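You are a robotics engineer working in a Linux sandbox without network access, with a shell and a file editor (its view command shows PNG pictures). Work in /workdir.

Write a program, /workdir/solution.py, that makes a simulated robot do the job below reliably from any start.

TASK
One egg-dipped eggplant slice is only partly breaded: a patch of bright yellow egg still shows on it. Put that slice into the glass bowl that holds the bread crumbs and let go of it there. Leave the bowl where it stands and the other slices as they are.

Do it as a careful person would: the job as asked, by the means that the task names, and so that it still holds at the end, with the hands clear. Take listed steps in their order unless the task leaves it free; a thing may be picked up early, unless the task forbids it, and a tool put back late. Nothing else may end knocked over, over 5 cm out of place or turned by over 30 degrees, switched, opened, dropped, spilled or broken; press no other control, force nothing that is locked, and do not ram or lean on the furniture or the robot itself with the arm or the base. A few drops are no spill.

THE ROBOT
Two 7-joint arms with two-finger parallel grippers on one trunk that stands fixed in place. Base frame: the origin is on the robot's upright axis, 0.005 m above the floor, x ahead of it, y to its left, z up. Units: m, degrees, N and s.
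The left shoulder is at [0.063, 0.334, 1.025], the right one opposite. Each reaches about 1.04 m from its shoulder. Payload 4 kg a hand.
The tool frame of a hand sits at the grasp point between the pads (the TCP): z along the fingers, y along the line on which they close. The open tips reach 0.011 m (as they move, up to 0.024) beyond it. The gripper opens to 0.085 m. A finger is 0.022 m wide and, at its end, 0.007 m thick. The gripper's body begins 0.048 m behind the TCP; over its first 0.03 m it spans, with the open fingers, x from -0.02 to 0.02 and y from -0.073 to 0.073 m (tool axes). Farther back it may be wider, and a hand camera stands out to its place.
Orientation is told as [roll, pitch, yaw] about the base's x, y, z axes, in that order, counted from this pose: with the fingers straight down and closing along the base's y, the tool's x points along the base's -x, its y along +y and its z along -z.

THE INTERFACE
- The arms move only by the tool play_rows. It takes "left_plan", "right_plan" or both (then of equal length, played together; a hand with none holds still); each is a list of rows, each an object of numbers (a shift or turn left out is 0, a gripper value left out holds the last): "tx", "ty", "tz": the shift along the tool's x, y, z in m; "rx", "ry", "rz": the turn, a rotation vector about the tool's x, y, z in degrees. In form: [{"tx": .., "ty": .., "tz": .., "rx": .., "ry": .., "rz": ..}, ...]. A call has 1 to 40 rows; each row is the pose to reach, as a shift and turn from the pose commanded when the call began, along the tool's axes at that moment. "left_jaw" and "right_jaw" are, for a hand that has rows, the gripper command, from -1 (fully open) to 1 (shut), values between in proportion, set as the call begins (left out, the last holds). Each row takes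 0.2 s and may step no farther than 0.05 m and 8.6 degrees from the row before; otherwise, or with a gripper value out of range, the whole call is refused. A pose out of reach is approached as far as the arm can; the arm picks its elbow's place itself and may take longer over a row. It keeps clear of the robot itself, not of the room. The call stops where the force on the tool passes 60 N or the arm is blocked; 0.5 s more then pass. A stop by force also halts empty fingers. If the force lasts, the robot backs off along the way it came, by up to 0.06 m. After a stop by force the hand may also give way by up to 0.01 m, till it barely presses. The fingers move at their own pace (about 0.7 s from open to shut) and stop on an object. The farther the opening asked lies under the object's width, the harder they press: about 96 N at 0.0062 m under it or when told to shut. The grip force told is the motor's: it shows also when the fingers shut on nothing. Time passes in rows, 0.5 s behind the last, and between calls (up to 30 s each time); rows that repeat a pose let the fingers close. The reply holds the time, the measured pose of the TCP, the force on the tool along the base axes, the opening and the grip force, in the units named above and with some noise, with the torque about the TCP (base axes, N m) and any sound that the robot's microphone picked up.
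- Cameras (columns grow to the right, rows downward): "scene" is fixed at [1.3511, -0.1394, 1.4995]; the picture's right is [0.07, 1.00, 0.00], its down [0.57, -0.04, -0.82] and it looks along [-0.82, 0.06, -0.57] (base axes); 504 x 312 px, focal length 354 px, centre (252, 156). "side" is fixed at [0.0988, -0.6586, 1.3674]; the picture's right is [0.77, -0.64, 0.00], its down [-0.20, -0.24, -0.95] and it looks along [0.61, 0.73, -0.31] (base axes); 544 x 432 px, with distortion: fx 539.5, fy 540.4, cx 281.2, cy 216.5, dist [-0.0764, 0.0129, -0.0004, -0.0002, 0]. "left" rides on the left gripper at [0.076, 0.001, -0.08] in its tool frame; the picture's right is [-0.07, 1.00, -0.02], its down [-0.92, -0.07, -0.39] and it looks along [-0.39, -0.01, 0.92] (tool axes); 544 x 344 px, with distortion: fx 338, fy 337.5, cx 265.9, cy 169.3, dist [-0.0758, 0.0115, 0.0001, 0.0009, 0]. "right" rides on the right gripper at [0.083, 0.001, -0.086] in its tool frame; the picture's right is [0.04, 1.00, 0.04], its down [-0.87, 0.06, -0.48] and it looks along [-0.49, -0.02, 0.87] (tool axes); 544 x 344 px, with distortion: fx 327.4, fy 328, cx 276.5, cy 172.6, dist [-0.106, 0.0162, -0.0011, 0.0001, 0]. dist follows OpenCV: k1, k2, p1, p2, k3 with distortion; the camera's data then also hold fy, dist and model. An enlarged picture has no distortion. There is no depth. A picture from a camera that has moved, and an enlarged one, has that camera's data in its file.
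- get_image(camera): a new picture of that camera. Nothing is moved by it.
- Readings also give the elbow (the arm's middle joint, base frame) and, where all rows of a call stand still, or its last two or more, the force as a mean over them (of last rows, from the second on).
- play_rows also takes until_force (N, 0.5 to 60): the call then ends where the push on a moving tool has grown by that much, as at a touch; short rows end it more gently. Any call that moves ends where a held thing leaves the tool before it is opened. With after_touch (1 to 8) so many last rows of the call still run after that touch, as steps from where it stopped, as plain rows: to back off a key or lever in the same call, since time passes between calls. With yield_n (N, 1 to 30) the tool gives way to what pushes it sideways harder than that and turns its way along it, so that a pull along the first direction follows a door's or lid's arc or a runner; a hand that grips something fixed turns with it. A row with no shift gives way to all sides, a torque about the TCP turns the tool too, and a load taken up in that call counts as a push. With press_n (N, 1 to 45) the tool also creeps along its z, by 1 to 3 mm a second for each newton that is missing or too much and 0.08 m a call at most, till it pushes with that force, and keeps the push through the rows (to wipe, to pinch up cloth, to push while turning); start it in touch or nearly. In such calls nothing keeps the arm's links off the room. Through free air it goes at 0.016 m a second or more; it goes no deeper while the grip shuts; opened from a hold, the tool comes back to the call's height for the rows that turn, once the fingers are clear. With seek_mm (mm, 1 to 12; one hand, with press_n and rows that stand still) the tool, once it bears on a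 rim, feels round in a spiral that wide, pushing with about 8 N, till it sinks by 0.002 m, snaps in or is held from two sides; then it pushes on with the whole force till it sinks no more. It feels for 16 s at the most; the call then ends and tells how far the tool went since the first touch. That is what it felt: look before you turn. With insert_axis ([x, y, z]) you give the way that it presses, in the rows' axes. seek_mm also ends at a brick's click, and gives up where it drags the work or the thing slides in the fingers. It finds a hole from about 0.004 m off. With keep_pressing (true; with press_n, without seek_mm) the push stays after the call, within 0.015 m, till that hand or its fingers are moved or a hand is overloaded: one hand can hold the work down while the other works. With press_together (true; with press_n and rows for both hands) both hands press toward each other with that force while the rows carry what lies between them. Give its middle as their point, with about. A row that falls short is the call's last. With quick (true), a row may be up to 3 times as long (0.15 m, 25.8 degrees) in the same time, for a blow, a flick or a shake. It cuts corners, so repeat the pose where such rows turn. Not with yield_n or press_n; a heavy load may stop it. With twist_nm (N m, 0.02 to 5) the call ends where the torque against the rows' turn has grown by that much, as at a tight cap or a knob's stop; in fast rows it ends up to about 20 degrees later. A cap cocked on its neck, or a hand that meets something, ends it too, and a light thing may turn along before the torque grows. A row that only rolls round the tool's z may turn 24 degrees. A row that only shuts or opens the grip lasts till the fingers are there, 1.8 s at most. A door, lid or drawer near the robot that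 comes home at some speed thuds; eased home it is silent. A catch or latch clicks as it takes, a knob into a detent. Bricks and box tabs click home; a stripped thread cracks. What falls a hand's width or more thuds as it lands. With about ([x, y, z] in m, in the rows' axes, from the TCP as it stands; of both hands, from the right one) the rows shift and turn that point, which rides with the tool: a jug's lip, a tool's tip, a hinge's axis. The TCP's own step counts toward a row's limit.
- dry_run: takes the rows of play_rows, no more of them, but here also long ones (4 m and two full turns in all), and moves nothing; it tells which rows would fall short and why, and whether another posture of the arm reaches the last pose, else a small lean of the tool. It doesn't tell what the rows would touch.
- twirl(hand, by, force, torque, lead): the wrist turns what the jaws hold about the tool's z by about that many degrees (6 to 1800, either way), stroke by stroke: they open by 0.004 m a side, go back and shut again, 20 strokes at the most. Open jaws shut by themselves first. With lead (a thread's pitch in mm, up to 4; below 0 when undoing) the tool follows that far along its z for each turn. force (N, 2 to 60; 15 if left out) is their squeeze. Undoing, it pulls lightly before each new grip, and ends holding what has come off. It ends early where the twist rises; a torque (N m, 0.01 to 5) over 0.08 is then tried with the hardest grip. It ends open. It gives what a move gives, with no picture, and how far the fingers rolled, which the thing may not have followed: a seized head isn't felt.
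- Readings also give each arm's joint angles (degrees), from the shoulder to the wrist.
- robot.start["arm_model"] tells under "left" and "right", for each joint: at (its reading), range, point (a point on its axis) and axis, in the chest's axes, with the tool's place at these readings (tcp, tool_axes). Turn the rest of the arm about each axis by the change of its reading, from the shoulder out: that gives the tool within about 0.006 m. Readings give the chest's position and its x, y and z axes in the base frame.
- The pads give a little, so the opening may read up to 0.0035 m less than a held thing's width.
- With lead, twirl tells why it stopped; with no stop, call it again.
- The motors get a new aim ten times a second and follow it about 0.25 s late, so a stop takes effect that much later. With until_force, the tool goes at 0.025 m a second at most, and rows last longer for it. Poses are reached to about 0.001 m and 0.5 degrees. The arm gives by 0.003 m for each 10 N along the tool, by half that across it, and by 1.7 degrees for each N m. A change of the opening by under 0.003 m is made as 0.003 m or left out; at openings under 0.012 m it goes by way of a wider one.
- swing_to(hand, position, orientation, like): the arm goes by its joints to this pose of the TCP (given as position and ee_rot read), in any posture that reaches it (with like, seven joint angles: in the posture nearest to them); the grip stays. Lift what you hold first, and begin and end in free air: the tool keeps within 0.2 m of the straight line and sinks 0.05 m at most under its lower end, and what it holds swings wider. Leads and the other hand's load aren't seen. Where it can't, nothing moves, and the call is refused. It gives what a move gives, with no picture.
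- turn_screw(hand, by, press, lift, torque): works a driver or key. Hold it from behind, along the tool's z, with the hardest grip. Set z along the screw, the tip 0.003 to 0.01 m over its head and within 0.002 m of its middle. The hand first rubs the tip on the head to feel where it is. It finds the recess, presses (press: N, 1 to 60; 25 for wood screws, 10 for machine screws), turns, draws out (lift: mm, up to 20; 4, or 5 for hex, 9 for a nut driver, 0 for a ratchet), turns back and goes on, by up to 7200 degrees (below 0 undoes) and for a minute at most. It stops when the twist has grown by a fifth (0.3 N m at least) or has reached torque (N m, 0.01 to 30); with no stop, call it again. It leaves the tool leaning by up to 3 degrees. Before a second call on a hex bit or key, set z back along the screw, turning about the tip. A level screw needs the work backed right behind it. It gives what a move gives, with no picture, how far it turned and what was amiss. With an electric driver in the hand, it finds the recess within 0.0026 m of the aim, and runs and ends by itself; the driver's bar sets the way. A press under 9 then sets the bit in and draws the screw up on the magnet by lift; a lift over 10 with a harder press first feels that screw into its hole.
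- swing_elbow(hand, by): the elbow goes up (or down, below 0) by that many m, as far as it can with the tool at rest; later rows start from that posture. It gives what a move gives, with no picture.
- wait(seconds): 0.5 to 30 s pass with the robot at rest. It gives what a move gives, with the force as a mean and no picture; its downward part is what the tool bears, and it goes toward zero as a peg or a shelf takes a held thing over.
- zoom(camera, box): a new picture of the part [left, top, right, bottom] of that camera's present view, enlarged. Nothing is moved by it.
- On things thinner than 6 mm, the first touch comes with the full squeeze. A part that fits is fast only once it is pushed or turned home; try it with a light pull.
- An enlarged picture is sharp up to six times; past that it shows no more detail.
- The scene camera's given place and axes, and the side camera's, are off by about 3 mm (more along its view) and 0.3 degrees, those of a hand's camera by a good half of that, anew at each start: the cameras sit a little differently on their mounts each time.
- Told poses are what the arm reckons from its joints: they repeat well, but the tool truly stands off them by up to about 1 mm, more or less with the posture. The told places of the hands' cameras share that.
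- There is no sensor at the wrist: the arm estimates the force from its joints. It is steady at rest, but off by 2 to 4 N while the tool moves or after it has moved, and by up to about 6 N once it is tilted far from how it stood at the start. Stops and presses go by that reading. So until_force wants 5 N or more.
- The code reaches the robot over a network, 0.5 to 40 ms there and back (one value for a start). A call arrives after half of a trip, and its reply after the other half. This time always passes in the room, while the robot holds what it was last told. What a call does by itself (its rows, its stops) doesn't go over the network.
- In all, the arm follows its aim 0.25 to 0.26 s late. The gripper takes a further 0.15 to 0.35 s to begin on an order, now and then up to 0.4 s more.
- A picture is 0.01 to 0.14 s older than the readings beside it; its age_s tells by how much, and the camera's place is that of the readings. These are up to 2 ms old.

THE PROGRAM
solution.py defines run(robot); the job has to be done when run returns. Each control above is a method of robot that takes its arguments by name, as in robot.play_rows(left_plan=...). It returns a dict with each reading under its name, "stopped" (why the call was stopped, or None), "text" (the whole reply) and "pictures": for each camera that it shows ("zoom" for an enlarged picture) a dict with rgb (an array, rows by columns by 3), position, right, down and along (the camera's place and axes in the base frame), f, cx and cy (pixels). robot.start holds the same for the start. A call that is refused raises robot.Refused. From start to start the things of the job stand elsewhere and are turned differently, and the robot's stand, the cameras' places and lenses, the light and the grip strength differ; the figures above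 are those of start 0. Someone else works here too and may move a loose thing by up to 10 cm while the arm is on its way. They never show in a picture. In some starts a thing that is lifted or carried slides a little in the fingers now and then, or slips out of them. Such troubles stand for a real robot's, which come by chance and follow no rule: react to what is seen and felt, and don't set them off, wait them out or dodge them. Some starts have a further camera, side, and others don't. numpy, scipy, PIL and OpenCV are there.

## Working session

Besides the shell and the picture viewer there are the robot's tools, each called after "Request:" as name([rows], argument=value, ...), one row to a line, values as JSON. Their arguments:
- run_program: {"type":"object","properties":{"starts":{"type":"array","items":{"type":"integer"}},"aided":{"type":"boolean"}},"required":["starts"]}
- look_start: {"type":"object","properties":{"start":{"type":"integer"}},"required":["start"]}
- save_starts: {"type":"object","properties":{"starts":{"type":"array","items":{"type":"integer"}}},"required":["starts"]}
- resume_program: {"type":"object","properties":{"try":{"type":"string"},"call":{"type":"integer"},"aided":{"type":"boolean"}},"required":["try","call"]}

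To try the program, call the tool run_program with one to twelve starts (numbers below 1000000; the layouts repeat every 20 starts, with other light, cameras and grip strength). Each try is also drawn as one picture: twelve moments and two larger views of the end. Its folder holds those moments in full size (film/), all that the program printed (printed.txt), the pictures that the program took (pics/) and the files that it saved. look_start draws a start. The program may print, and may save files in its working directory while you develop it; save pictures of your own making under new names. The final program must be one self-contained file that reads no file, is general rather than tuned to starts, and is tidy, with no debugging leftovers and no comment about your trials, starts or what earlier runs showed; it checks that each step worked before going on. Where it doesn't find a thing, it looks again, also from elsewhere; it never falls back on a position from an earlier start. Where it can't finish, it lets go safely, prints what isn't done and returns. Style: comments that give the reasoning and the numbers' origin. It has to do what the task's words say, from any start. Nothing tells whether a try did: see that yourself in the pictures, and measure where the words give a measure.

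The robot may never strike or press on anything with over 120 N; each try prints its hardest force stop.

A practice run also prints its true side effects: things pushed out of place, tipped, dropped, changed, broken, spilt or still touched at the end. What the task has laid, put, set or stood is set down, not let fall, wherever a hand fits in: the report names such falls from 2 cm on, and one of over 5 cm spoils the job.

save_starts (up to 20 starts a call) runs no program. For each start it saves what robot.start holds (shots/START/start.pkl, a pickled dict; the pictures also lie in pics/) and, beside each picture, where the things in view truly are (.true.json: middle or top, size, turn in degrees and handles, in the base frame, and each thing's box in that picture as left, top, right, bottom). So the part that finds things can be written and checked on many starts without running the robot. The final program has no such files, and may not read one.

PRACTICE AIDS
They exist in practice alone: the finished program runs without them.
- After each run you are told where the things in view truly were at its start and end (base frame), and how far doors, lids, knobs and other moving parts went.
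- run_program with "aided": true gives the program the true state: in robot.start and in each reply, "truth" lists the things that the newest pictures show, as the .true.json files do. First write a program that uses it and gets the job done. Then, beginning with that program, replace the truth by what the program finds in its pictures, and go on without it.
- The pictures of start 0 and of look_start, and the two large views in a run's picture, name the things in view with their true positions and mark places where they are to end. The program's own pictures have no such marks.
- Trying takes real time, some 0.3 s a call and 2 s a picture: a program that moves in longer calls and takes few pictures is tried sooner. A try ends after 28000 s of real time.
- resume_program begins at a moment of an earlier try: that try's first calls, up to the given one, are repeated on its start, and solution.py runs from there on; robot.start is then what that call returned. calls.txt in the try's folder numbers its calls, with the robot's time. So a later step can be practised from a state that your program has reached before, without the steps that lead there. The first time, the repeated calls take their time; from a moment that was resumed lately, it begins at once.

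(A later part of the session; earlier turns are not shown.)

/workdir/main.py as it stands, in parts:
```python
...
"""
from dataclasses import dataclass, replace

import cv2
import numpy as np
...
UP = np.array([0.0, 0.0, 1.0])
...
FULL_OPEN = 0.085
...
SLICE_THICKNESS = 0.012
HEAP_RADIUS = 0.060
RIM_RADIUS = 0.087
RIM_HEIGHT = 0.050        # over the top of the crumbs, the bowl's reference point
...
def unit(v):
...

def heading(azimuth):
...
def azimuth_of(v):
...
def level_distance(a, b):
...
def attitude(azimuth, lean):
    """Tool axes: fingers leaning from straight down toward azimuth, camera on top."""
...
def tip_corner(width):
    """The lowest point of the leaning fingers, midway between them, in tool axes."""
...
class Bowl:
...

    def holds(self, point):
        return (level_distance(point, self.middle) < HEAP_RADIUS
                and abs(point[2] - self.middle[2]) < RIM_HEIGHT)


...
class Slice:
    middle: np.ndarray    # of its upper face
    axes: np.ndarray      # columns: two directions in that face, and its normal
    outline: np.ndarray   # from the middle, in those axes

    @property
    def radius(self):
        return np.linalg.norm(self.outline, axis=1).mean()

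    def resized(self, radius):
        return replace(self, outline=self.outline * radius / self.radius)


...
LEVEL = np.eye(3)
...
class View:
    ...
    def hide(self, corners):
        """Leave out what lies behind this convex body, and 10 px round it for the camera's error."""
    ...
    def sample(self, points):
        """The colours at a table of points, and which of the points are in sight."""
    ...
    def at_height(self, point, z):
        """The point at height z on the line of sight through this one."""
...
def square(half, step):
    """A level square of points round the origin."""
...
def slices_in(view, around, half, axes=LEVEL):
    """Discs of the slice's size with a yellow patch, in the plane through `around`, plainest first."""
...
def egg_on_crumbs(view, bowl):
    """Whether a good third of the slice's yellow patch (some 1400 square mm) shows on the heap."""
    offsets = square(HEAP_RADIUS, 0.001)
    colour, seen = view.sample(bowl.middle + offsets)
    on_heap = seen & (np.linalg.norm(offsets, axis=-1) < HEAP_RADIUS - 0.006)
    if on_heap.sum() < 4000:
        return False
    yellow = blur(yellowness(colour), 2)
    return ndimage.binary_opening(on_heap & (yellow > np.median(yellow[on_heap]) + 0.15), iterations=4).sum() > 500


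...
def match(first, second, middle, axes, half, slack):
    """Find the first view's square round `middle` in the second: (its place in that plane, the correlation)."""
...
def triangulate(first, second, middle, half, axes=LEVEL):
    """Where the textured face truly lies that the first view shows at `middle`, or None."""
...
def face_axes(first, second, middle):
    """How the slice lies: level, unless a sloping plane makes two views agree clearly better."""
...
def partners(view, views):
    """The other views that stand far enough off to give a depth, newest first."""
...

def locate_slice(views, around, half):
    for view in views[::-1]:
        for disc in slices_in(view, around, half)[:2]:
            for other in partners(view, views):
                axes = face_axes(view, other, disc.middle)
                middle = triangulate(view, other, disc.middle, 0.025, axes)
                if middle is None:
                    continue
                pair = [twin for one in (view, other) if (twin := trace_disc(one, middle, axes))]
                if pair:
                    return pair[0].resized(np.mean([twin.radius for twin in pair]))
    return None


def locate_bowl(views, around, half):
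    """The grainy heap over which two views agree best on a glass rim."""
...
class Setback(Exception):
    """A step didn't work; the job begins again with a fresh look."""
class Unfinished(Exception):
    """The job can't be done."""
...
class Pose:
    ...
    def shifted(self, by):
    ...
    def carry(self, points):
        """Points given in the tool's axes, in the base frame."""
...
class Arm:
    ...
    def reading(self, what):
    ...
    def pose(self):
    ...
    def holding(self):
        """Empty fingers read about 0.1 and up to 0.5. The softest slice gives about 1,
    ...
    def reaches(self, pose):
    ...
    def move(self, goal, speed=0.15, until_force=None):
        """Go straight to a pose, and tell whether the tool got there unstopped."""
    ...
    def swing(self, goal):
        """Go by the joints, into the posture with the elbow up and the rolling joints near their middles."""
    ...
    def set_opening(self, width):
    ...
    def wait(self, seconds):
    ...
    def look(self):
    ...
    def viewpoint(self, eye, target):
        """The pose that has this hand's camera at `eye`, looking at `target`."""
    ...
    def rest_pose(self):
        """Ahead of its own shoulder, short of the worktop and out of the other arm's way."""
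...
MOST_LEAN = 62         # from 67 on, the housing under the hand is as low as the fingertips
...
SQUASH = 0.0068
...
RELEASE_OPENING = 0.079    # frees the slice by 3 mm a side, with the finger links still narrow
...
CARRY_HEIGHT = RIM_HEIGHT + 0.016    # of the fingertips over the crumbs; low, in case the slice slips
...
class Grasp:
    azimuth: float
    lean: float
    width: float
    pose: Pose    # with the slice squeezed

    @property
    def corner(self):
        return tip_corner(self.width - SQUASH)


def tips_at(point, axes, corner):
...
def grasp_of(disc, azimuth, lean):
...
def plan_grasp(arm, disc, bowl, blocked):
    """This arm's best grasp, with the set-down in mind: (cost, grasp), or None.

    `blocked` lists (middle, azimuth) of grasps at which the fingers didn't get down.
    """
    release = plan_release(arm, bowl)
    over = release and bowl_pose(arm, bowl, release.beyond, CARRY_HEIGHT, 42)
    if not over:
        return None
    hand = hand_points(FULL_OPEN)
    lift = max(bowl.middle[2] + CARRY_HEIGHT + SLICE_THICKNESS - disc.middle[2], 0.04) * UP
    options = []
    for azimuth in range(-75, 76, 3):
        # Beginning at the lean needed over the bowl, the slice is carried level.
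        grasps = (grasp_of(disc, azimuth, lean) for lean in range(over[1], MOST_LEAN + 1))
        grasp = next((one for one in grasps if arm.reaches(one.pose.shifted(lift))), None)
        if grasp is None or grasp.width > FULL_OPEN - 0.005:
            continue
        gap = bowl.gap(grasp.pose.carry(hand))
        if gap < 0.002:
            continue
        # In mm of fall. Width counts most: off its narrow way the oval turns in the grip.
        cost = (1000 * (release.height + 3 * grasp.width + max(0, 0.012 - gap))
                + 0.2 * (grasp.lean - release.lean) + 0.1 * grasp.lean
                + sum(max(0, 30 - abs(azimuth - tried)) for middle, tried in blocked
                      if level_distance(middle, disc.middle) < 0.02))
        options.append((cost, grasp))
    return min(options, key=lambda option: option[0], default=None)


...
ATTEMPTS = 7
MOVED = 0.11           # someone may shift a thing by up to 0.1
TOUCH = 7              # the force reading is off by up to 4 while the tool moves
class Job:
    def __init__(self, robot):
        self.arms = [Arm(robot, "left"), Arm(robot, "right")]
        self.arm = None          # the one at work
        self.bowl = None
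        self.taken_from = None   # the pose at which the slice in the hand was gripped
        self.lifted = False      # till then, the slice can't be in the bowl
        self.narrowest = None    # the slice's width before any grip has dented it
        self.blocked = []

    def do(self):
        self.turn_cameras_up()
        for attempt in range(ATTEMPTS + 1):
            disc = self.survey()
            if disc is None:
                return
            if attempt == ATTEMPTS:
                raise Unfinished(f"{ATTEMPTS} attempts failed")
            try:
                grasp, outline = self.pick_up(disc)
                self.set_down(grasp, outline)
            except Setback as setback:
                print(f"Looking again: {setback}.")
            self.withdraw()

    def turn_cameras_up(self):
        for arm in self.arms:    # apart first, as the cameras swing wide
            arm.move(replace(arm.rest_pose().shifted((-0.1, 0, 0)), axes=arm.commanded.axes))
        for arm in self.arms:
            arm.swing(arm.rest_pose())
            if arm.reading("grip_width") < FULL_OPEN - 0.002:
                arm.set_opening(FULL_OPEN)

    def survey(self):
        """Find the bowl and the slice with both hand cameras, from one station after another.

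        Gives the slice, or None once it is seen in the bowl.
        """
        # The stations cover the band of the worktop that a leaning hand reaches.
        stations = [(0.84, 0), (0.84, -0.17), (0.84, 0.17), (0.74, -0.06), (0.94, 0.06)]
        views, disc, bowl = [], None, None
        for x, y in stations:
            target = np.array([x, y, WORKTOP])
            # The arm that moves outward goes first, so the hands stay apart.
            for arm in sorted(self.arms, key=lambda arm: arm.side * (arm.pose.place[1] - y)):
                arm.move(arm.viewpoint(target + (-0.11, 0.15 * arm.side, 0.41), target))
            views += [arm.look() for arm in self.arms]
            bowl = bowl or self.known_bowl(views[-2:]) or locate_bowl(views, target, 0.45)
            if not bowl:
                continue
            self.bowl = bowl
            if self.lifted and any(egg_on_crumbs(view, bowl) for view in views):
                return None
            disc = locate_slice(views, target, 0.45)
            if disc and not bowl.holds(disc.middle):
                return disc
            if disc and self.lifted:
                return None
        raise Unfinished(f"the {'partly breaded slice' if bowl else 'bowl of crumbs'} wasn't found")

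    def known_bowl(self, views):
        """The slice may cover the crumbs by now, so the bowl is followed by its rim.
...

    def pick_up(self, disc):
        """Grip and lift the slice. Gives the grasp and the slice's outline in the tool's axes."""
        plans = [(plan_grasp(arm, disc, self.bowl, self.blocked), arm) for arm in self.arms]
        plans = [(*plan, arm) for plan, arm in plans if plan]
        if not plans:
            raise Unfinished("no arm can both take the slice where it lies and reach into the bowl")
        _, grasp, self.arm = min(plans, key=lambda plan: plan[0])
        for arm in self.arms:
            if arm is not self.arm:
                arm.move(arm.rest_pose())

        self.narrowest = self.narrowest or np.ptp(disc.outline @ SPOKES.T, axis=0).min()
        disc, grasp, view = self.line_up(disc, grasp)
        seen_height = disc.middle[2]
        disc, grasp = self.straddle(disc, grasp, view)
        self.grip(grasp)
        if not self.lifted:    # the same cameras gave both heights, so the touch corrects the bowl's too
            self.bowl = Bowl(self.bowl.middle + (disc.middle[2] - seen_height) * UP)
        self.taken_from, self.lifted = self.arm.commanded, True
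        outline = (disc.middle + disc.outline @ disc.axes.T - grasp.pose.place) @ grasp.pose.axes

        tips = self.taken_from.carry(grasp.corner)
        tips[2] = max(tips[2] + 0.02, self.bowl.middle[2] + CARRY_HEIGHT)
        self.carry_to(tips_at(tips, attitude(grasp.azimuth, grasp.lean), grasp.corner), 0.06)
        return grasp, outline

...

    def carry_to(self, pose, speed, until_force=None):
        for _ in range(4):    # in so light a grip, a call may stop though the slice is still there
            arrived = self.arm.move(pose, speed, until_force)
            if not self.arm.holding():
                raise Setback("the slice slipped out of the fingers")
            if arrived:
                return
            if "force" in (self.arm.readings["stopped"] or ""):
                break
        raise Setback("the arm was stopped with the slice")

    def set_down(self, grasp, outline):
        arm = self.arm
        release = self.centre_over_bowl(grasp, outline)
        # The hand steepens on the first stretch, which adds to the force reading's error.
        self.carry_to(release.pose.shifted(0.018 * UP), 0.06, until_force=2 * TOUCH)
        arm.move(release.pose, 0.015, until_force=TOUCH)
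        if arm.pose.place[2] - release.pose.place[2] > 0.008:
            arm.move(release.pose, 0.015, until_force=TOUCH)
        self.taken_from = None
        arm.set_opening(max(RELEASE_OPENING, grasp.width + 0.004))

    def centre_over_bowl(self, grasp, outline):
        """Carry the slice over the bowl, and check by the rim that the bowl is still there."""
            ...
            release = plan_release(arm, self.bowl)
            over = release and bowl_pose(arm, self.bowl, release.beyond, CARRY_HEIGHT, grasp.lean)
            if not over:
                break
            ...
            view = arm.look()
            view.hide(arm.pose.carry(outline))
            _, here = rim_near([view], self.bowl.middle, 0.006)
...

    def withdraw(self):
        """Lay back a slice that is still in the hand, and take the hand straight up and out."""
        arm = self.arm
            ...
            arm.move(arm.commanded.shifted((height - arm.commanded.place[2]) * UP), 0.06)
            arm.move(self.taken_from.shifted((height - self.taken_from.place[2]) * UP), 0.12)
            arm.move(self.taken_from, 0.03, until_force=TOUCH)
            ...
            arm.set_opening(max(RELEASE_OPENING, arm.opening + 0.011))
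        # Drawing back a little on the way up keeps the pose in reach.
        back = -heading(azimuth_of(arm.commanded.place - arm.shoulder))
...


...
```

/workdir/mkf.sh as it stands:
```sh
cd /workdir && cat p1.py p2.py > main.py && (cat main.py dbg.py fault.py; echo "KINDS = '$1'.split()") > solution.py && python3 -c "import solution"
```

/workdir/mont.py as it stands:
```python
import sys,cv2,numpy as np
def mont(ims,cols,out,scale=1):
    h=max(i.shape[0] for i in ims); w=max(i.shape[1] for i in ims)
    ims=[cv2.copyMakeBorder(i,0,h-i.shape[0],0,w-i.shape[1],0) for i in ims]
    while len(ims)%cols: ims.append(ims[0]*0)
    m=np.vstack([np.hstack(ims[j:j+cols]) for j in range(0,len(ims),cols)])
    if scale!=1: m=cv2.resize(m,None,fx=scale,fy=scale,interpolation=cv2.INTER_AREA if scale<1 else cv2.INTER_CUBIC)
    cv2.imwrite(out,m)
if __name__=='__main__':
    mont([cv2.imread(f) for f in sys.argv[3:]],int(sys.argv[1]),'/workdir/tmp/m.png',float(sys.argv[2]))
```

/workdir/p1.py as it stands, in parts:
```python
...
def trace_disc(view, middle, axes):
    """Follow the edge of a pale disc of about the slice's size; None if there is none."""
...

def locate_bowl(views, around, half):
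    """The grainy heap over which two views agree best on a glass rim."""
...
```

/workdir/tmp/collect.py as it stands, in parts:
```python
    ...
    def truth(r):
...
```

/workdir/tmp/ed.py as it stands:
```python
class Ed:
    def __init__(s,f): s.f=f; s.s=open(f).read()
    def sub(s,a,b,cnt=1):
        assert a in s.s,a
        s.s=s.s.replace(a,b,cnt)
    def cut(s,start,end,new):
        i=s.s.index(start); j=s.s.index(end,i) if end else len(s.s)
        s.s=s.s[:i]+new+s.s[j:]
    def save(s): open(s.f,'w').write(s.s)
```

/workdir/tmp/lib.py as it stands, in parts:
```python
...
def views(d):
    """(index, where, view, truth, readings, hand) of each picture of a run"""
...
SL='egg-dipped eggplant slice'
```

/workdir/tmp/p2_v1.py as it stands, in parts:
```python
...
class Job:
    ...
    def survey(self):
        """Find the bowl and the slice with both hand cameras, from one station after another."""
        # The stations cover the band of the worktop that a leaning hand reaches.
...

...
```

View /workdir/tmp/o.png

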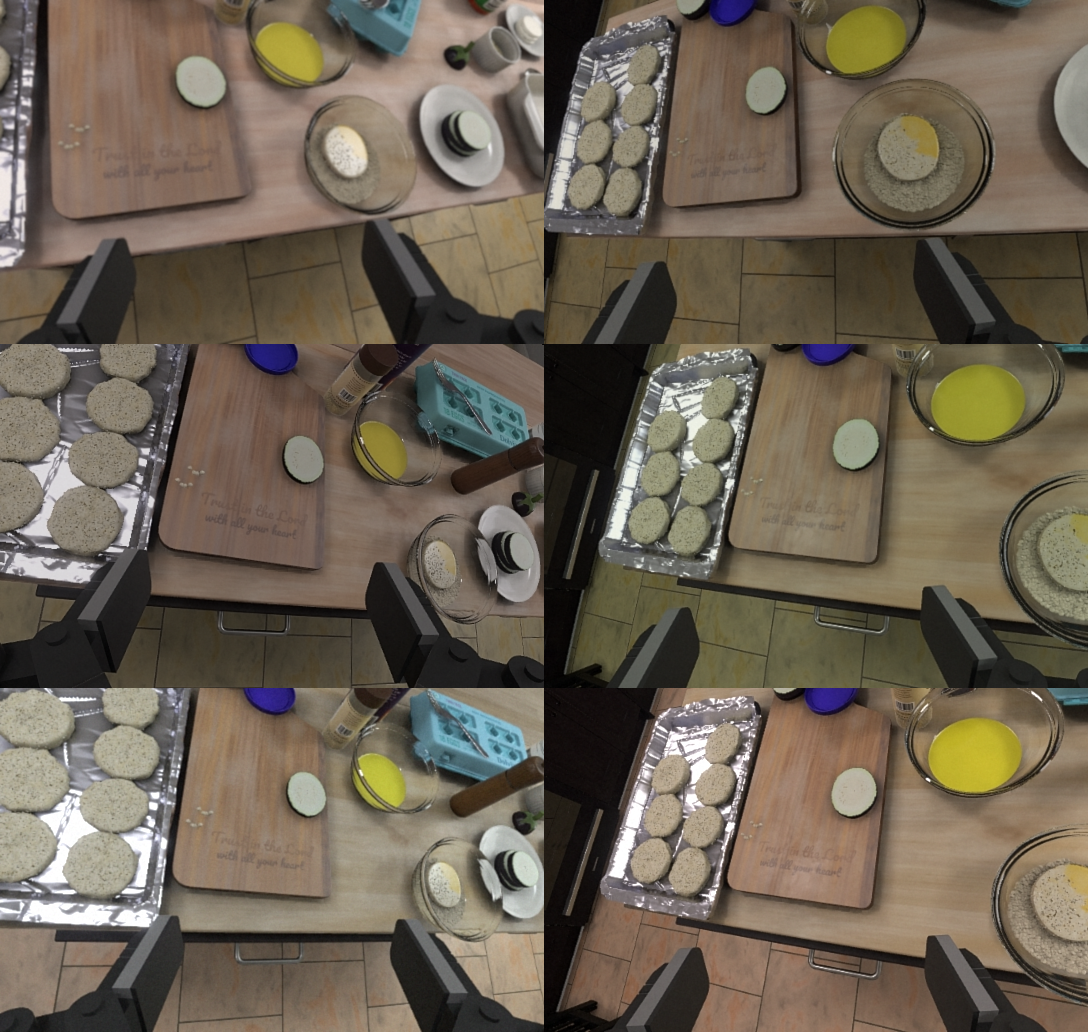

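```bash
cd /workdir && cat > tmp/e21.py <<'EOF'
import sys; sys.path.insert(0,'tmp')
from ed import Ed
e=Ed('p1.py')
e.sub('''from dataclasses import dataclass, replace
''','''from dataclasses import dataclass, replace
from itertools import product
''')
e.sub('''    def holds(self, point):
''','''    def veils(self, point, view):
        """Whether the view sees this point through the glass or close by its rim."""
        return self.gap(point + np.outer(np.arange(0.01, 0.12, 0.002), unit(view.eye - point))) < 0.006

    def holds(self, point):
''')
e.sub('''    def resized(self, radius):
''','''    @property
    def edge(self):
        return self.middle + self.outline @ self.axes.T

    def resized(self, radius):
''')
e.sub('''def locate_slice(views, around, half):
''','''def locate_slice(views, around, half, bowl):
    """The slice's place, slope and outline, from two views in which no rim crosses its middle."""
''')
e.sub('''                if middle is None:
                    continue
                pair''','''                if middle is None or bowl.veils(middle, view) or bowl.veils(middle, other):
                    continue
                pair''')
e.sub('''    """Whether a good third of the slice's yellow patch (some 1400 square mm) shows on the heap."""
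    offsets = square(HEAP_RADIUS, 0.001)
    colour, seen = view.sample(bowl.middle + offsets)
''','''    """Whether a third of the slice's yellow patch (some 1600 square mm) shows on the heap."""
    offsets = square(HEAP_RADIUS, 0.001)
    colour, seen = view.sample(bowl.middle + SLICE_THICKNESS * UP + offsets)
''')
e.save()

e=Ed('p2.py')
e.sub('''    lean: float
    width: float
    pose: Pose    # with the slice squeezed
''','''    lean: float
    width: float
    pose: Pose          # with the slice squeezed
    slant: float = 0    # how far the hand draws back as it rises, to get out from under the bowl's rim

    @property
    def back(self):
        return -self.slant * heading(self.azimuth)
''')
e.cut('''    for azimuth in range(-75, 76, 3):''','''                + sum(max(0, 30''','''    for azimuth, slant in product(range(-75, 76, 3), (0, 0.5, 1)):
        # Beginning at the lean needed over the bowl, the slice is carried level.
        grasps = (replace(grasp_of(disc, azimuth, lean), slant=slant) for lean in range(over[1], MOST_LEAN + 1))
        grasp = next((one for one in grasps if arm.reaches(one.pose.shifted(lift))), None)
        if grasp is None or grasp.width > FULL_OPEN - 0.005:
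            continue
        empty = grasp.pose.carry(hand)
        laden = np.concatenate([empty, disc.edge])
        gap = min(bowl.gap(empty),
                  *(bowl.gap(laden + rise * (UP + grasp.back)) for rise in np.arange(0.016, 0.08, 0.008)))
        if gap < 0.002:
            continue
        # In mm of fall. Width counts most: off its narrow way the oval turns in the grip.
        cost = (1000 * (release.height + 3 * grasp.width + 2 * max(0, 0.01 - gap)) + 8 * slant
                + 0.2 * (grasp.lean - release.lean) + 0.1 * grasp.lean
''')
e.sub('''        self.taken_from = None   # the pose''','''        self.grasp = None
        self.taken_from = None   # the pose''')
e.cut('''        for attempt in range(ATTEMPTS + 1):''','''    def turn_cameras_up''','''        for _ in range(ATTEMPTS):
            disc = self.survey()
            if self.bowl.holds(disc.middle):
                return
            try:
                self.set_down(self.pick_up(disc))
            except Setback as setback:
                print(f"Looking again: {setback}.")
            arm = self.arm
            self.withdraw()
            done = self.lifted and self.slice_in_bowl(arm)
            arm.move(arm.rest_pose())
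            if done:
                return
            arm.swing(arm.rest_pose())    # over many straight moves the joints drift toward their limits
        raise Unfinished(f"{ATTEMPTS} attempts failed")

''')
e.sub('''        """Find the bowl and the slice with both hand cameras, from one station after another.

        Gives the slice, or None once it is seen in the bowl.
        """''','''        """Find the bowl and the slice with both hand cameras, from one station after another."""''')
e.sub("views, disc, bowl = [], None, None","views, bowl = [], None")
e.cut('''            if self.lifted and any(egg_on_crumbs''','''        raise Unfinished(f"the {''','''            disc = locate_slice(views, target, 0.45, bowl)
            if self.lifted and not disc:    # a slice that slipped may have landed on the rim
                disc = locate_slice(views, bowl.middle + RIM_HEIGHT * UP, RIM_RADIUS, bowl)
            if disc and (self.lifted or not bowl.holds(disc.middle)):
                return disc
''')
e.sub('''    def pick_up(self, disc):
        """Grip and lift the slice. Gives the grasp and the slice's outline in the tool's axes."""''','''    def slice_in_bowl(self, arm):
        """Look from nearly straight above: seen aslant, a slice on the rim also covers the crumbs."""
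        eye = self.bowl.middle + 0.26 * UP - 0.06 * heading(azimuth_of(self.bowl.middle - arm.shoulder))
        arm.move(arm.viewpoint(eye, self.bowl.middle))
        view = arm.look()
        self.bowl = self.known_bowl([view]) or self.bowl
        return egg_on_crumbs(view, self.bowl)

    def pick_up(self, disc):
        """Grip and lift the slice. Gives its edge in the tool's axes."""''')
e.sub("_, grasp, self.arm = min(plans","_, self.grasp, self.arm = min(plans")
e.cut('''        disc, grasp, view = self.line_up(disc, grasp)''','''    def carry_to(self''','''        seen, view = self.line_up(disc)
        felt = self.straddle(seen, view)
        self.grip()
        if not self.lifted:    # the same cameras gave both heights, so the touch corrects the bowl's too
            self.bowl = Bowl(self.bowl.middle + (felt.middle - seen.middle) * UP)
        self.taken_from, self.lifted = self.arm.commanded, True

        grasp = self.grasp
        tips = self.taken_from.carry(grasp.corner)
        tips += max(0.02, self.bowl.middle[2] + CARRY_HEIGHT - tips[2]) * (UP + grasp.back)
        self.carry_to(tips_at(tips, attitude(grasp.azimuth, grasp.lean), grasp.corner), 0.06)
        return (felt.edge - grasp.pose.place) @ grasp.pose.axes

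    def line_up(self, disc):
        """Look at the slice from close by, and follow it if it was moved meanwhile."""
        for _ in range(4):
            # From 0.07 short of the slice, all of it shows beyond the fingers.
            self.arm.move(self.grasp.pose.shifted(0.07 * (UP - heading(self.grasp.azimuth))))
            view = self.arm.look()
            # The size is kept from the far views, where the camera's own error counts less.
            seen = [one.resized(disc.radius) for one in slices_in(view, disc.middle, MOVED, disc.axes)]
            plan = seen and plan_grasp(self.arm, seen[0], self.bowl, self.blocked)
            if not plan:
                break
            moved = level_distance(seen[0].middle, disc.middle)
            disc, self.grasp = seen[0], plan[1]
            if moved < 0.015:
                return disc, view
        raise Setback("the slice isn't where it was")

    def straddle(self, disc, view):
        """Bring the open fingers down on both sides of the slice. Gives it at the height found by touch."""
        arm, grasp = self.arm, self.grasp
        normal, ahead = disc.axes[:, 2], disc.axes @ heading(grasp.azimuth)
        # The cameras' height may be 0.01 off, so stop well over the slice for a last look.
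        over = grasp.pose.shifted(0.018 * (normal + grasp.back))
        if not arm.move(over, 0.08):
            self.blocked.append((disc.middle, grasp.azimuth))
            raise Setback("the hand didn't get to the slice")
        front = disc.middle + 0.015 * ahead    # the part that is still in the picture
        twin, fit = match(view, arm.look(), front, disc.axes, 0.018, 0.02)
        if fit < 0.3 or abs((twin - front) @ over.axes[:, 1]) > 0.003 or abs((twin - front) @ ahead) > 0.01:
            raise Setback("the slice isn't between the fingers")

        expected = disc.middle - SLICE_THICKNESS * normal
        for _ in range(2):    # a stop that comes too high may be the force reading's error
            arm.move(over.shifted(-0.046 * normal), 0.013, until_force=TOUCH)
            error = (arm.pose.carry(tip_corner(FULL_OPEN)) - expected) @ normal
            if error < 0.006:
                break
        else:
            # A finger may stand on something. Within the cameras' error, only the grip can tell.
            self.blocked.append((disc.middle, grasp.azimuth))
            if error > 0.014:
                raise Setback("the fingers met something before they were down")
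        if not arm.readings["stopped"]:    # the slice overhangs, so the pads can reach well under it
            error = -0.005

        if disc.axes is LEVEL:
            disc = replace(disc, middle=view.at_height(disc.middle, disc.middle[2] + error))
        else:
            disc = replace(disc, middle=disc.middle + error * normal)
        grasp.pose = grasp_of(disc, grasp.azimuth, grasp.lean).pose
        arm.move(grasp.pose, 0.03)
        return disc

    def grip(self):
        """Shut in one go, as the jaws overshoot most in small steps, and let them settle."""
        arm = self.arm
        arm.set_opening(max(self.grasp.width, self.narrowest) - SQUASH)
        for _ in range(5):
            before = arm.reading("grip_width")
            arm.wait(0.5)
            width = arm.reading("grip_width")
            if abs(width - before) < 0.001 and abs(width - arm.opening) < 0.003:
                if arm.holding():
                    return
                break
        raise Setback("the fingers got no hold on the slice")

''')
e.sub('''    def set_down(self, grasp, outline):
        arm = self.arm
        release = self.centre_over_bowl(grasp, outline)''','''    def set_down(self, edge):
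        arm = self.arm
        release = self.centre_over_bowl(edge)''')
e.sub("max(RELEASE_OPENING, grasp.width + 0.004)","max(RELEASE_OPENING, self.grasp.width + 0.004)")
e.sub("def centre_over_bowl(self, grasp, outline):","def centre_over_bowl(self, edge):")
e.sub("CARRY_HEIGHT, grasp.lean)\n            if not over","CARRY_HEIGHT, self.grasp.lean)\n            if not over")
e.sub("view.hide(arm.pose.carry(outline))","view.hide(arm.pose.carry(edge))")
e.sub("arm.move(self.taken_from.shifted((height - self.taken_from.place[2]) * UP), 0.12)","arm.move(self.taken_from.shifted((height - self.taken_from.place[2]) * (UP + self.grasp.back)), 0.12)")
e.cut('''        # Drawing back a little on the way up''','''        self.arm = None


def run''','''        if self.grasp.slant and level_distance(arm.pose.place, self.grasp.pose.place) < 0.03:
            back = self.grasp.back
        else:    # drawing back a little on the way up keeps the pose in reach
            back = -0.25 * heading(azimuth_of(arm.commanded.place - arm.shoulder))
        arm.move(arm.commanded.shifted(0.07 * (UP + back)), 0.06)
        arm.move(arm.commanded.shifted(0.1 * UP + 0.08 * unit(back)))
        arm.set_opening(FULL_OPEN)
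''')
e.sub("and take the hand straight up and out.","and take the hand up and out.")
e.save()
EOF
python3 tmp/e21.py && sh mkf.sh "lift carry carry carry" && python3 -m pyflakes main.py; grep -n "grasp" p2.py | sed -n 1,200p | grep -v self.grasp | tail -32
```

```text
159:def grasp_of(disc, azimuth, lean):
210:def plan_grasp(arm, disc, bowl, blocked):
211:    """This arm's best grasp, with the set-down in mind: (cost, grasp), or None.
213:    `blocked` lists (middle, azimuth) of grasps at which the fingers didn't get down.
224:        grasps = (replace(grasp_of(disc, azimuth, lean), slant=slant) for lean in range(over[1], MOST_LEAN + 1))
225:        grasp = next((one for one in grasps if arm.reaches(one.pose.shifted(lift))), None)
226:        if grasp is None or grasp.width > FULL_OPEN - 0.005:
228:        empty = grasp.pose.carry(hand)
231:                  *(bowl.gap(laden + rise * (UP + grasp.back)) for rise in np.arange(0.016, 0.08, 0.008)))
235:        cost = (1000 * (release.height + 3 * grasp.width + 2 * max(0, 0.01 - gap)) + 8 * slant
236:                + 0.2 * (grasp.lean - release.lean) + 0.1 * grasp.lean
239:        options.append((cost, grasp))
328:        plans = [(plan_grasp(arm, disc, self.bowl, self.blocked), arm) for arm in self.arms]
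346:        tips = self.taken_from.carry(grasp.corner)
347:        tips += max(0.02, self.bowl.middle[2] + CARRY_HEIGHT - tips[2]) * (UP + grasp.back)
348:        self.carry_to(tips_at(tips, attitude(grasp.azimuth, grasp.lean), grasp.corner), 0.06)
349:        return (felt.edge - grasp.pose.place) @ grasp.pose.axes
359:            plan = seen and plan_grasp(self.arm, seen[0], self.bowl, self.blocked)
371:        normal, ahead = disc.axes[:, 2], disc.axes @ heading(grasp.azimuth)
373:        over = grasp.pose.shifted(0.018 * (normal + grasp.back))
375:            self.blocked.append((disc.middle, grasp.azimuth))
390:            self.blocked.append((disc.middle, grasp.azimuth))
400:        grasp.pose = grasp_of(disc, grasp.azimuth, grasp.lean).pose
401:        arm.move(grasp.pose, 0.03)
python3.13: No module named pyflakes
```

```bash
cd /workdir && cat > tmp/e22.py <<'EOF'
import sys; sys.path.insert(0,'tmp')
from ed import Ed
e=Ed('p2.py')
e.sub('''        if not arm.readings["stopped"]:    # the slice overhangs, so the pads can reach well under it
            error = -0.005
''','''        if disc.middle[2] > self.bowl.middle[2] + RIM_HEIGHT:
            error = max(error, -0.005)    # beside a slice on the rim there is nothing to touch
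''')
e.save()
EOF
python3 tmp/e22.py && sh mkf.sh "lift carry carry carry"
```

```text
(no output)
```

Request:
run_program(starts=[9,11,12,17,14,18], aided=true)

```text
start 9: the program ran to its end; ended at 86 s after 44 calls; force stops 0; side effects: egg-dipped eggplant slice was let fall 3 cm into its place; picture: runs/021_start9/film.png
truly, at the start (base frame, m): egg-dipped eggplant slice middle [0.843, 0.053, 0.933], turned 66.0 degrees; crumb bowl top [0.808, -0.097, 0.913], turned -91.0 degrees
truly, at the end (base frame, m): egg-dipped eggplant slice middle [0.821, -0.047, 0.951], turned 67.0 degrees; crumb bowl top [0.808, -0.097, 0.913], turned -91.0 degrees; glass crumb bowl middle [0.808, -0.097, 0.943], turned -91.0 degrees; raw eggplant slice middle [0.839, -0.41, 0.944], turned 96.0 degrees; raw eggplant slice middle [0.843, -0.407, 0.932], turned 46.0 degrees; can of tomatoes middle [0.939, -0.265, 0.963], turned -92.0 degrees; raw eggplant slice middle [0.842, -0.409, 0.92], turned -4.0 degrees; white slice plate middle [0.841, -0.409, 0.918], turned -4.0 degrees; raw eggplant slice middle [0.955, 0.045, 0.932], turned 4.0 degrees; glass egg bowl middle [1.012, -0.105, 0.943], turned -4.0 degrees; wooden cutting board middle [1.009, 0.111, 0.918], turned -4.0 degrees; eggplant stem end middle [0.96, -0.512, 0.936], turned 26.0 degrees; dinner fork middle [1.099, -0.323, 0.985], turned 90.0 degrees
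truly, parts that move: far cart drawer slides from 0 (shut) to 280 (open) mm: 0 at the start, 0 to 0 on the way, 0 at the end; egg carton lid turns from 0 (shut) to 150 (open) degrees: -0 at the start, -0 to -0 on the way, -0 at the end
FAULT carry [ 0.03  -0.033  0.   ] 0.52
 survey [0.842 0.053 0.944] normal [0. 0. 1.] bowl [ 0.809 -0.095  0.934]
Looking again: the slice slipped out of the fingers.
 survey [ 0.823 -0.047  0.964] normal [-0.38 -0.57  0.73] bowl [ 0.81  -0.096  0.93 ]
Done: the partly breaded slice lies in the bowl of crumbs.
cpu 3

start 11: the program ran to its end; ended at 175 s after 95 calls; force stops 0; side effects: none; picture: runs/021_start11/film.png
truly, at the start (base frame, m): egg-dipped eggplant slice middle [0.872, 0.173, 0.932], turned 75.0 degrees; crumb bowl top [0.861, -0.052, 0.912], turned 106.0 degrees
truly, at the end (base frame, m): egg-dipped eggplant slice middle [0.866, -0.051, 0.933], turned 103.0 degrees; crumb bowl top [0.861, -0.052, 0.912], turned 106.0 degrees; breaded eggplant slice middle [0.822, 0.456, 0.917], turned 5.0 degrees; breaded eggplant slice middle [0.827, 0.557, 0.916], turned 5.0 degrees
truly, parts that move: far cart drawer slides from 0 (shut) to 280 (open) mm: 52.5 at the start, 52.5 to 52.5 on the way, 52.5 at the end; foil seal turns from 0 (shut) to 150 (open) degrees: 12 at the start, 12 to 12 on the way, 12 at the end
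FAULT carry [-0.006  0.071  0.   ] 0.46
 survey [0.876 0.176 0.931] normal [0. 0. 1.] bowl [ 0.864 -0.053  0.924]
Looking again: the slice slipped out of the fingers.
 survey [0.871 0.075 0.92 ] normal [0. 0. 1.] bowl [ 0.859 -0.053  0.931]
Looking again: the slice slipped out of the fingers.
 survey [0.847 0.09  0.922] normal [ 0.   -0.29  0.96] bowl [ 0.859 -0.053  0.931]
Done: the partly breaded slice lies in the bowl of crumbs.
cpu 6

start 12: the program ran to its end; ended at 195 s after 103 calls; force stops 0; side effects: dipped slice was dropped, not set down; egg-dipped eggplant slice was let fall 8 cm into its place; picture: runs/021_start12/film.png
truly, at the start (base frame, m): egg-dipped eggplant slice middle [0.884, 0.118, 0.924], turned 68.0 degrees; crumb bowl top [0.885, -0.104, 0.904], turned -81.0 degrees
truly, at the end (base frame, m): egg-dipped eggplant slice middle [0.892, 0.0, 0.905], turned 75.0 degrees; crumb bowl top [0.885, -0.104, 0.904], turned -81.0 degrees; glass crumb bowl middle [0.885, -0.104, 0.934], turned -81.0 degrees; raw eggplant slice middle [0.943, -0.36, 0.935], turned 102.0 degrees; raw eggplant slice middle [0.947, -0.356, 0.923], turned 52.0 degrees; raw eggplant slice middle [0.945, -0.358, 0.911], turned 2.0 degrees; white slice plate middle [0.945, -0.358, 0.909], turned 2.0 degrees; raw eggplant slice middle [0.996, 0.114, 0.923], turned 6.0 degrees
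truly, parts that move: far cart drawer slides from 0 (shut) to 280 (open) mm: 0 at the start, 0 to 0 on the way, 0 at the end; egg carton lid turns from 0 (shut) to 150 (open) degrees: -0 at the start, -0 to -0 on the way, -0 at the end
FAULT carry [-0.015  0.071  0.   ] 0.48
 survey [0.884 0.118 0.931] normal [0. 0. 1.] bowl [ 0.884 -0.103  0.92 ]
Looking again: the slice slipped out of the fingers.
 survey [0.885 0.006 0.922] normal [-0.1  -0.59  0.8 ] bowl [ 0.884 -0.103  0.919]
Looking again: the slice isn't between the fingers.
 survey [0.886 0.004 0.92 ] normal [-0.05 -0.59  0.81] bowl [ 0.884 -0.103  0.919]
Looking again: the slice isn't where it was.
 survey [0.884 0.006 0.922] normal [ 0.07 -0.59  0.81] bowl [ 0.884 -0.104  0.919]
Looking again: the slice isn't where it was.
 survey [0.882 0.006 0.924] normal [ 0.26 -0.58  0.77] bowl [ 0.884 -0.103  0.919]
Not done: the slice wasn't seen in the bowl of crumbs; no arm can both take the slice where it lies and reach into the bowl.
cpu 16

start 17: the program ran to its end; ended at 87 s after 46 calls; force stops 0; side effects: dipped slice was dropped, not set down; egg-dipped eggplant slice was let fall 7 cm into its place; picture: runs/021_start17/film.png
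truly, at the start (base frame, m): egg-dipped eggplant slice middle [0.844, 0.153, 0.929], turned 77.0 degrees; crumb bowl top [0.84, -0.008, 0.908], turned -80.0 degrees
truly, at the end (base frame, m): egg-dipped eggplant slice middle [0.854, 0.085, 0.922], turned 94.0 degrees; crumb bowl top [0.84, -0.008, 0.908], turned -80.0 degrees; glass crumb bowl middle [0.84, -0.008, 0.939], turned -80.0 degrees; raw eggplant slice middle [0.92, -0.307, 0.94], turned 107.0 degrees; raw eggplant slice middle [0.923, -0.303, 0.928], turned 57.0 degrees; raw eggplant slice middle [0.922, -0.305, 0.916], turned 7.0 degrees; white slice plate middle [0.921, -0.305, 0.913], turned 7.0 degrees; can of tomatoes middle [1.05, -0.129, 0.958], turned -179.0 degrees; glass egg bowl middle [1.034, 0.025, 0.939], turned 7.0 degrees; raw eggplant slice middle [0.956, 0.167, 0.928], turned 15.0 degrees
truly, parts that move: far cart drawer slides from 0 (shut) to 280 (open) mm: 0 at the start, 0 to 0 on the way, 0 at the end; foil seal turns from 0 (shut) to 150 (open) degrees: 12 at the start, 12 to 12 on the way, 12 at the end
FAULT carry [0.043 0.074 0.   ] 0.29
 survey [0.846 0.154 0.931] normal [0. 0. 1.] bowl [ 0.841 -0.008  0.921]
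Looking again: the slice slipped out of the fingers.
 survey [0.846 0.066 0.954] normal [ 0.22 -0.43  0.87] bowl [ 0.839 -0.007  0.925]
Not done: the slice wasn't seen in the bowl of crumbs; no arm can both take the slice where it lies and reach into the bowl.
cpu 3

start 14: the program ran to its end; ended at 72 s after 35 calls; force stops 0; side effects: dipped slice was dropped, not set down; egg-dipped eggplant slice was let fall 5 cm into its place; picture: runs/021_start14/film.png
truly, at the start (base frame, m): egg-dipped eggplant slice middle [0.855, 0.011, 0.928], turned 62.0 degrees; crumb bowl top [0.802, -0.221, 0.908], turned 88.0 degrees
truly, at the end (base frame, m): egg-dipped eggplant slice middle [0.813, -0.179, 0.938], turned 84.0 degrees; crumb bowl top [0.802, -0.22, 0.908], turned 88.0 degrees; raw eggplant slice middle [0.837, -0.461, 0.939], turned 94.0 degrees; raw eggplant slice middle [0.841, -0.459, 0.927], turned 44.0 degrees; glass crumb bowl middle [0.802, -0.22, 0.938], turned 88.0 degrees; raw eggplant slice middle [0.839, -0.461, 0.915], turned -6.0 degrees; white slice plate middle [0.839, -0.46, 0.913], turned -6.0 degrees
truly, parts that move: far cart drawer slides from 0 (shut) to 280 (open) mm: 0 at the start, 0 to 0 on the way, 0 at the end; foil seal turns from 0 (shut) to 150 (open) degrees: 12 at the start, 12 to 12 on the way, 12 at the end; egg carton lid turns from 0 (shut) to 150 (open) degrees: -0 at the start, -0 to -0 on the way, -0 at the end
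FAULT carry [-0.044  0.004  0.   ] 0.79
 survey [0.854 0.009 0.937] normal [0. 0. 1.] bowl [ 0.801 -0.219  0.927]
Looking again: the slice slipped out of the fingers.
Done: the partly breaded slice lies in the bowl of crumbs.
cpu 2

start 18: the program ran to its end; ended at 73 s after 35 calls; force stops 0; side effects: egg-dipped eggplant slice was let fall 4 cm into its place; picture: runs/021_start18/film.png
truly, at the start (base frame, m): egg-dipped eggplant slice middle [0.818, -0.032, 0.922], turned 64.0 degrees; crumb bowl top [0.791, -0.198, 0.901], turned -99.0 degrees
truly, at the end (base frame, m): egg-dipped eggplant slice middle [0.795, -0.185, 0.921], turned 100.0 degrees; crumb bowl top [0.791, -0.198, 0.901], turned -99.0 degrees; raw eggplant slice middle [0.803, -0.489, 0.932], turned 94.0 degrees; raw eggplant slice middle [0.807, -0.486, 0.92], turned 44.0 degrees; raw eggplant slice middle [0.805, -0.488, 0.908], turned -6.0 degrees; white slice plate middle [0.805, -0.488, 0.906], turned -6.0 degrees; glass crumb bowl middle [0.791, -0.198, 0.931], turned -99.0 degrees; pepper mill middle [0.906, -0.362, 0.986], turned -61.0 degrees
truly, parts that move: far cart drawer slides from 0 (shut) to 280 (open) mm: 49.8 at the start, 49.8 to 49.8 on the way, 49.8 at the end
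FAULT carry [ 0.069 -0.053  0.   ] 0.8
 survey [ 0.818 -0.03   0.93 ] normal [0. 0. 1.] bowl [ 0.791 -0.196  0.914]
Looking again: the slice slipped out of the fingers.
Done: the partly breaded slice lies in the bowl of crumbs.
cpu 2
```

```bash
cd /workdir && cat > tmp/t33.py <<'EOF'
import sys; sys.path.insert(0,'/workdir/tmp')
from lib import *
for d in ('021_start12','021_start17','021_start11'):
    V,_=views('runs/'+d); S=[v for v in V if 'survey' in v.where]
    b=locate_bowl(S[:2],np.array([.84,0,.92]),.45)
    G=[S[2]]
    for v in S[3:]:
        if v.i-G[-1].i>3: break
        G.append(v)
    print(d,G[0].truth.get(SL)['centre'],G[0].truth.get(SL)['tilt'])
    for v in G:
        for disc in slices_in(v,np.array([.84,0,.92]),.45)[:1]:
            for o in partners(v,G):
                ax=face_axes(v,o,disc.middle); m=triangulate(v,o,disc.middle,.025,ax)
                g=[round(b.gap(m+np.outer(np.arange(0.01,0.12,0.002),unit(w.eye-m))),3) for w in (v,o)] if m is not None else None
                print('  ',round(v.eye[1],2),round(o.eye[1],2),ax[:,2],m,'fit %.2f level %.2f'%(match(v,o,disc.middle,ax,.025,.03)[1],match(v,o,disc.middle,LEVEL,.025,.03)[1]),np.array(g))
EOF
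python3 tmp/t33.py; cut -c1-190 runs/021_start11/trace.txt | sed -n 42,58p
```

```text
021_start12 [0.892, 0.0, 0.905] 0
   0.15 -0.32 [0. 0. 1.] [0.892 0.    0.91 ] fit 0.29 level 0.29 [0.034 0.   ]
   0.15 -0.02 [-0.098 -0.587  0.804] [0.887 0.005 0.922] fit 0.35 level 0.23 [0.034 0.019]
   0.15 -0.15 [0. 0. 1.] None fit 0.20 level 0.20 None
   -0.15 -0.32 [ 0.549 -0.549  0.631] None fit 0.41 level 0.26 None
   -0.15 -0.02 [-0.509 -0.555  0.658] None fit 0.64 level 0.29 None
   -0.15 0.15 [0. 0. 1.] [ 0.876 -0.016  0.952] fit 0.35 level 0.35 [0.    0.006]
   -0.32 -0.02 [0. 0. 1.] None fit 0.39 level 0.39 None
   -0.32 -0.15 [-0.387 -0.219  0.896] None fit 0.45 level 0.31 None
   -0.32 0.15 [-0.17  -0.34   0.925] [ 0.889 -0.008  0.922] fit 0.49 level 0.31 [0.    0.023]
021_start17 [0.854, 0.085, 0.922] 20
   -0.15 -0.32 [-0.341  0.102  0.934] [0.842 0.061 0.965] fit 0.44 level 0.35 [0.016 0.017]
   -0.15 -0.02 [ 0.549 -0.549  0.631] None fit 0.52 level 0.33 None
   -0.15 0.15 [-0.326  0.49   0.808] None fit 0.46 level 0.27 None
   -0.02 -0.32 [ 0.162 -0.585  0.795] [0.845 0.08  0.952] fit 0.48 level 0.23 [0. 0.]
   -0.02 -0.15 [ 0.365 -0.572  0.735] None fit 0.43 level 0.30 None
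   -0.02 0.15 [-0.049 -0.544  0.837] [0.84  0.076 0.967] fit 0.52 level 0.34 [0.005 0.005]
   -0.32 -0.02 [ 0.21  -0.583  0.785] [0.849 0.067 0.944] fit 0.43 level 0.30 [0.004 0.002]
   -0.32 -0.15 [ 0.217 -0.435  0.874] [0.847 0.06  0.951] fit 0.46 level 0.31 [0.015 0.012]
   -0.32 0.15 [-0.526 -0.414  0.743] None fit 0.32 level 0.22 None
021_start11 [0.872, 0.071, 0.913] 0
   0.15 -0.32 [0. 0. 1.] None fit 0.23 level 0.23 None
   0.15 -0.02 [0. 0. 1.] [0.871 0.075 0.92 ] fit 0.72 level 0.72 [0.048 0.028]
   0.15 -0.15 [0. 0. 1.] None fit 0.23 level 0.23 None
   -0.15 -0.32 [ 0.588 -0.049  0.808] [0.902 0.114 0.833] fit 0.57 level 0.27 [0.039 0.025]
   -0.15 -0.02 [-0.32   0.576  0.753] [0.857 0.044 0.965] fit 0.54 level 0.40 [0.005 0.009]
   -0.15 0.15 [0.288 0.288 0.913] None fit 0.39 level 0.25 None
   -0.02 -0.32 [0. 0. 1.] None fit 0.24 level 0.24 None
   -0.02 -0.15 [0. 0. 1.] None fit 0.28 level 0.28 None
   -0.02 0.15 [0. 0. 1.] [0.871 0.075 0.92 ] fit 0.80 level 0.80 [0.028 0.049]
   -0.32 -0.02 [ 0.429 -0.524  0.736] [0.884 0.097 0.888] fit 0.58 level 0.36 [0.    0.039]
   -0.32 -0.15 [0.429 0.524 0.736] None fit 0.71 level 0.35 None
   -0.32 0.15 [-0.119 -0.39   0.913] [0.872 0.063 0.924] fit 0.48 level 0.39 [0.    0.037]
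42 t=86.9 survey2/survey/move right p=[0.7326, -0.2876, 1.2204] e=[-25.4, 43.1, 167.4] F=[-0.2, 1.9, -0.4] w=0.0853 g=0.1 
43 t=88.9 survey2/survey/move left p=[0.7305, -0.0605, 1.2278] e=[25.1, 42.3, -168.0] F=[-0.4, -0.9, -4.0] w=0.0853 g=0.1 
44 survey2/survey/look get_image left
45 survey2/survey/look get_image right
46 t=93.0 pick_up/move right p=[0.5417, -0.3948, 1.2242] e=[-0.1, 45.1, 179.9] F=[-0.6, 1.3, -0.8] w=0.0853 g=0.0 
47 t=95.9 pick_up/line_up/move left p=[0.8132, 0.1216, 0.9992] e=[-0.1, 41.9, 140.8] F=[-1.0, 1.1, -2.1] w=0.0853 g=0.0 
48 pick_up/line_up/look get_image left
49 t=98.1 pick_up/straddle/move left p=[0.862, 0.0828, 0.947] e=[-0.2, 41.9, 140.8] F=[-1.6, 0.4, -2.2] w=0.0853 g=0.0 
50 pick_up/straddle/look get_image left
51 t=100.9 pick_up/straddle/move left p=[0.8621, 0.0803, 0.9283] e=[-0.2, 42.2, 140.5] F=[-1.5, -1.0, 0.3] w=0.0853 g=0.0 stopped in row 11 (left hand): the force on the tool changed by as m
52 t=102.0 pick_up/straddle/move left p=[0.8678, 0.0815, 0.9342] e=[0.3, 42.0, 141.5] F=[-1.7, 3.4, -0.3] w=0.0853 g=0.0 
53 t=103.9 pick_up/grip/set_opening left p=[0.8677, 0.0818, 0.9355] e=[0.4, 42.0, 141.5] F=[-2.1, 3.2, 0.1] w=0.0668 g=3.8 
54 t=104.9 pick_up/grip/wait right p=[0.542, -0.3945, 1.2243] e=[-0.2, 45.1, 180.0] F=[-0.8, 1.3, -0.6] w=0.0853 g=0.1 
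55 t=107.1 pick_up/carry2/carry_to/move left p=[0.8352, 0.1075, 1.0182] e=[0.3, 42.0, 141.5] F=[-0.7, 0.0, -4.3] w=0.0655 g=0.1 stopped in row 9 (left hand): the held thing left the tool; th
56 t=108.1 pick_up/carry2/carry_to/holding/wait right p=[0.542, -0.3945, 1.2243] e=[-0.1, 45.1, 180.0] F=[-0.9, 1.3, -0.6] w=0.0853 g=0.0 
57 t=109.1 pick_up/carry2/carry_to/holding/wait right p=[0.542, -0.3945, 1.2243] e=[-0.1, 45.1, 180.0] F=[-0.8, 1.3, -0.6] w=0.0853 g=0.0 
58 t=110.1 pick_up/carry2/carry_to/holding/wait right p=[0.542, -0.3945, 1.2243] e=[-0.2, 45.1, 180.0] F=[-0.8, 1.3, -0.6] w=0.0853 g=0.1 
```

```bash
cd /workdir && cat > tmp/e23.py <<'EOF'
import sys; sys.path.insert(0,'tmp')
from ed import Ed
e=Ed('p1.py')
e.cut('''    def veils(self, point, view):''','''    def holds(self''','''    def veils(self, point, view):
        """Whether, in this view, the glass comes within 0.025 of a point that lies beside the bowl."""
        sight = point + np.outer(np.arange(0, 0.12, 0.002), unit(view.eye - point))
        return level_distance(point, self.middle) > RIM_RADIUS and self.gap(sight) < 0.025

''')
e.cut('''def locate_slice(''','''def locate_bowl''','''def locate_slice(views, around, half, bowl):
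    """The slice's place, slope and outline, from two views in which the rim's lines don't cross it."""
    for view in views[::-1]:
        for disc in slices_in(view, around, half)[:2]:
            for other in partners(view, views):
                if bowl.veils(disc.middle, view) or bowl.veils(disc.middle, other):
                    continue
                axes = face_axes(view, other, disc.middle)
                middle = triangulate(view, other, disc.middle, 0.025, axes)
                if middle is None:
                    continue
                pair = [twin for one in (view, other) if (twin := trace_disc(one, middle, axes))
                        and np.linalg.norm(twin.middle - middle) < 0.008]
                # Among so many slopes one may match by chance, so a slope needs the outline in both views.
                if len(pair) >= (1 if axes is LEVEL else 2):
                    return pair[0].resized(np.mean([twin.radius for twin in pair]))
    return None


''')
e.save()
EOF
python3 tmp/e23.py && sh mkf.sh "lift carry carry carry" && cat > tmp/t34.py <<'EOF'
import sys; sys.path.insert(0,'/workdir/tmp')
from lib import *
T=np.array([.84,0,.92])
for d in sorted(glob.glob('runs/02[01]_*')):
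    V,_=views(d); S=[v for v in V if 'survey' in v.where]
    b=locate_bowl(S[:2],T,.45) or locate_bowl(S[:4],T,.45)
    Gs=[[S[0]]]
    for v in S[1:]:
        if v.i-Gs[-1][-1].i>3: Gs.append([])
        Gs[-1].append(v)
    for k,G in enumerate(Gs[:3]):
        t=next((v.truth[SL] for v in G if SL in v.truth),None)
        s=locate_slice(G,T,.45,b) or locate_slice(G,b.middle+RIM_HEIGHT*UP,RIM_RADIUS,b)
        if t is None: continue
        r=level_distance(np.array(t['centre']),b.middle)
        if k==0 and s is not None and s.axes is LEVEL: continue
        print(d[5:],k,len(G),'r %.3f tilt %d'%(r,t['tilt']),None if s is None else (s.middle-t['centre']-0.006*UP,s.axes[:,2]))
n=0
for d in sorted(glob.glob('runs/01[789]_*')):
    V,_=views(d); S=[v for v in V if 'survey' in v.where]
    b=locate_bowl(S[:2],T,.45) or locate_bowl(S[:4],T,.45)
    s=locate_slice(S[:2],T,.45,b); n+=1
    if s is None or s.axes is not LEVEL: print('MISS',d)
print(n)
EOF
python3 tmp/t34.py
```

```text
020_start10 1 2 r 0.124 tilt 23 None
020_start10 2 2 r 0.010 tilt 2 None
020_start11 1 4 r 0.124 tilt 0 (array([-0.001,  0.004,  0.001]), array([0., 0., 1.]))
020_start11 2 2 r 0.125 tilt 0 None
020_start12 1 2 r 0.101 tilt 0 None
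020_start13 1 4 r 0.109 tilt 48 (array([-0.003,  0.006,  0.003]), array([-0.098,  0.587,  0.804]))
020_start13 2 2 r 0.014 tilt 1 (array([ 0.001, -0.002,  0.001]), array([0., 0., 1.]))
020_start14 1 4 r 0.041 tilt 37 (array([-0.001, -0.004,  0.001]), array([-0.215, -0.496,  0.842]))
020_start15 1 2 r 0.016 tilt 1 (array([-0.001, -0.007, -0.008]), array([0., 0., 1.]))
020_start16 1 2 r 0.217 tilt 0 (array([-0.001, -0.001,  0.   ]), array([0., 0., 1.]))
020_start16 2 2 r 0.018 tilt 2 (array([-0.002, -0.001, -0.001]), array([0., 0., 1.]))
020_start17 1 4 r 0.093 tilt 20 (array([-0.012, -0.036,  0.034]), array([0., 0., 1.]))
020_start8 1 2 r 0.021 tilt 4 (array([ 0.   , -0.   ,  0.007]), array([0., 0., 1.]))
020_start9 1 2 r 0.071 tilt 0 (array([-0.   ,  0.001,  0.005]), array([0., 0., 1.]))
021_start11 1 4 r 0.124 tilt 0 (array([-0.001,  0.004,  0.001]), array([0., 0., 1.]))
021_start11 2 2 r 0.142 tilt 17 (array([ 0.003,  0.002, -0.007]), array([ 0.   , -0.292,  0.956]))
021_start12 1 4 r 0.103 tilt 0 None
021_start12 2 4 r 0.103 tilt 0 None
021_start17 1 4 r 0.094 tilt 20 (array([-0.011, -0.036,  0.035]), array([0., 0., 1.]))
021_start9 1 4 r 0.049 tilt 56 (array([ 0.002, -0.   ,  0.007]), array([-0.38 , -0.57 ,  0.728]))
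MISS runs/019_start7
32
```

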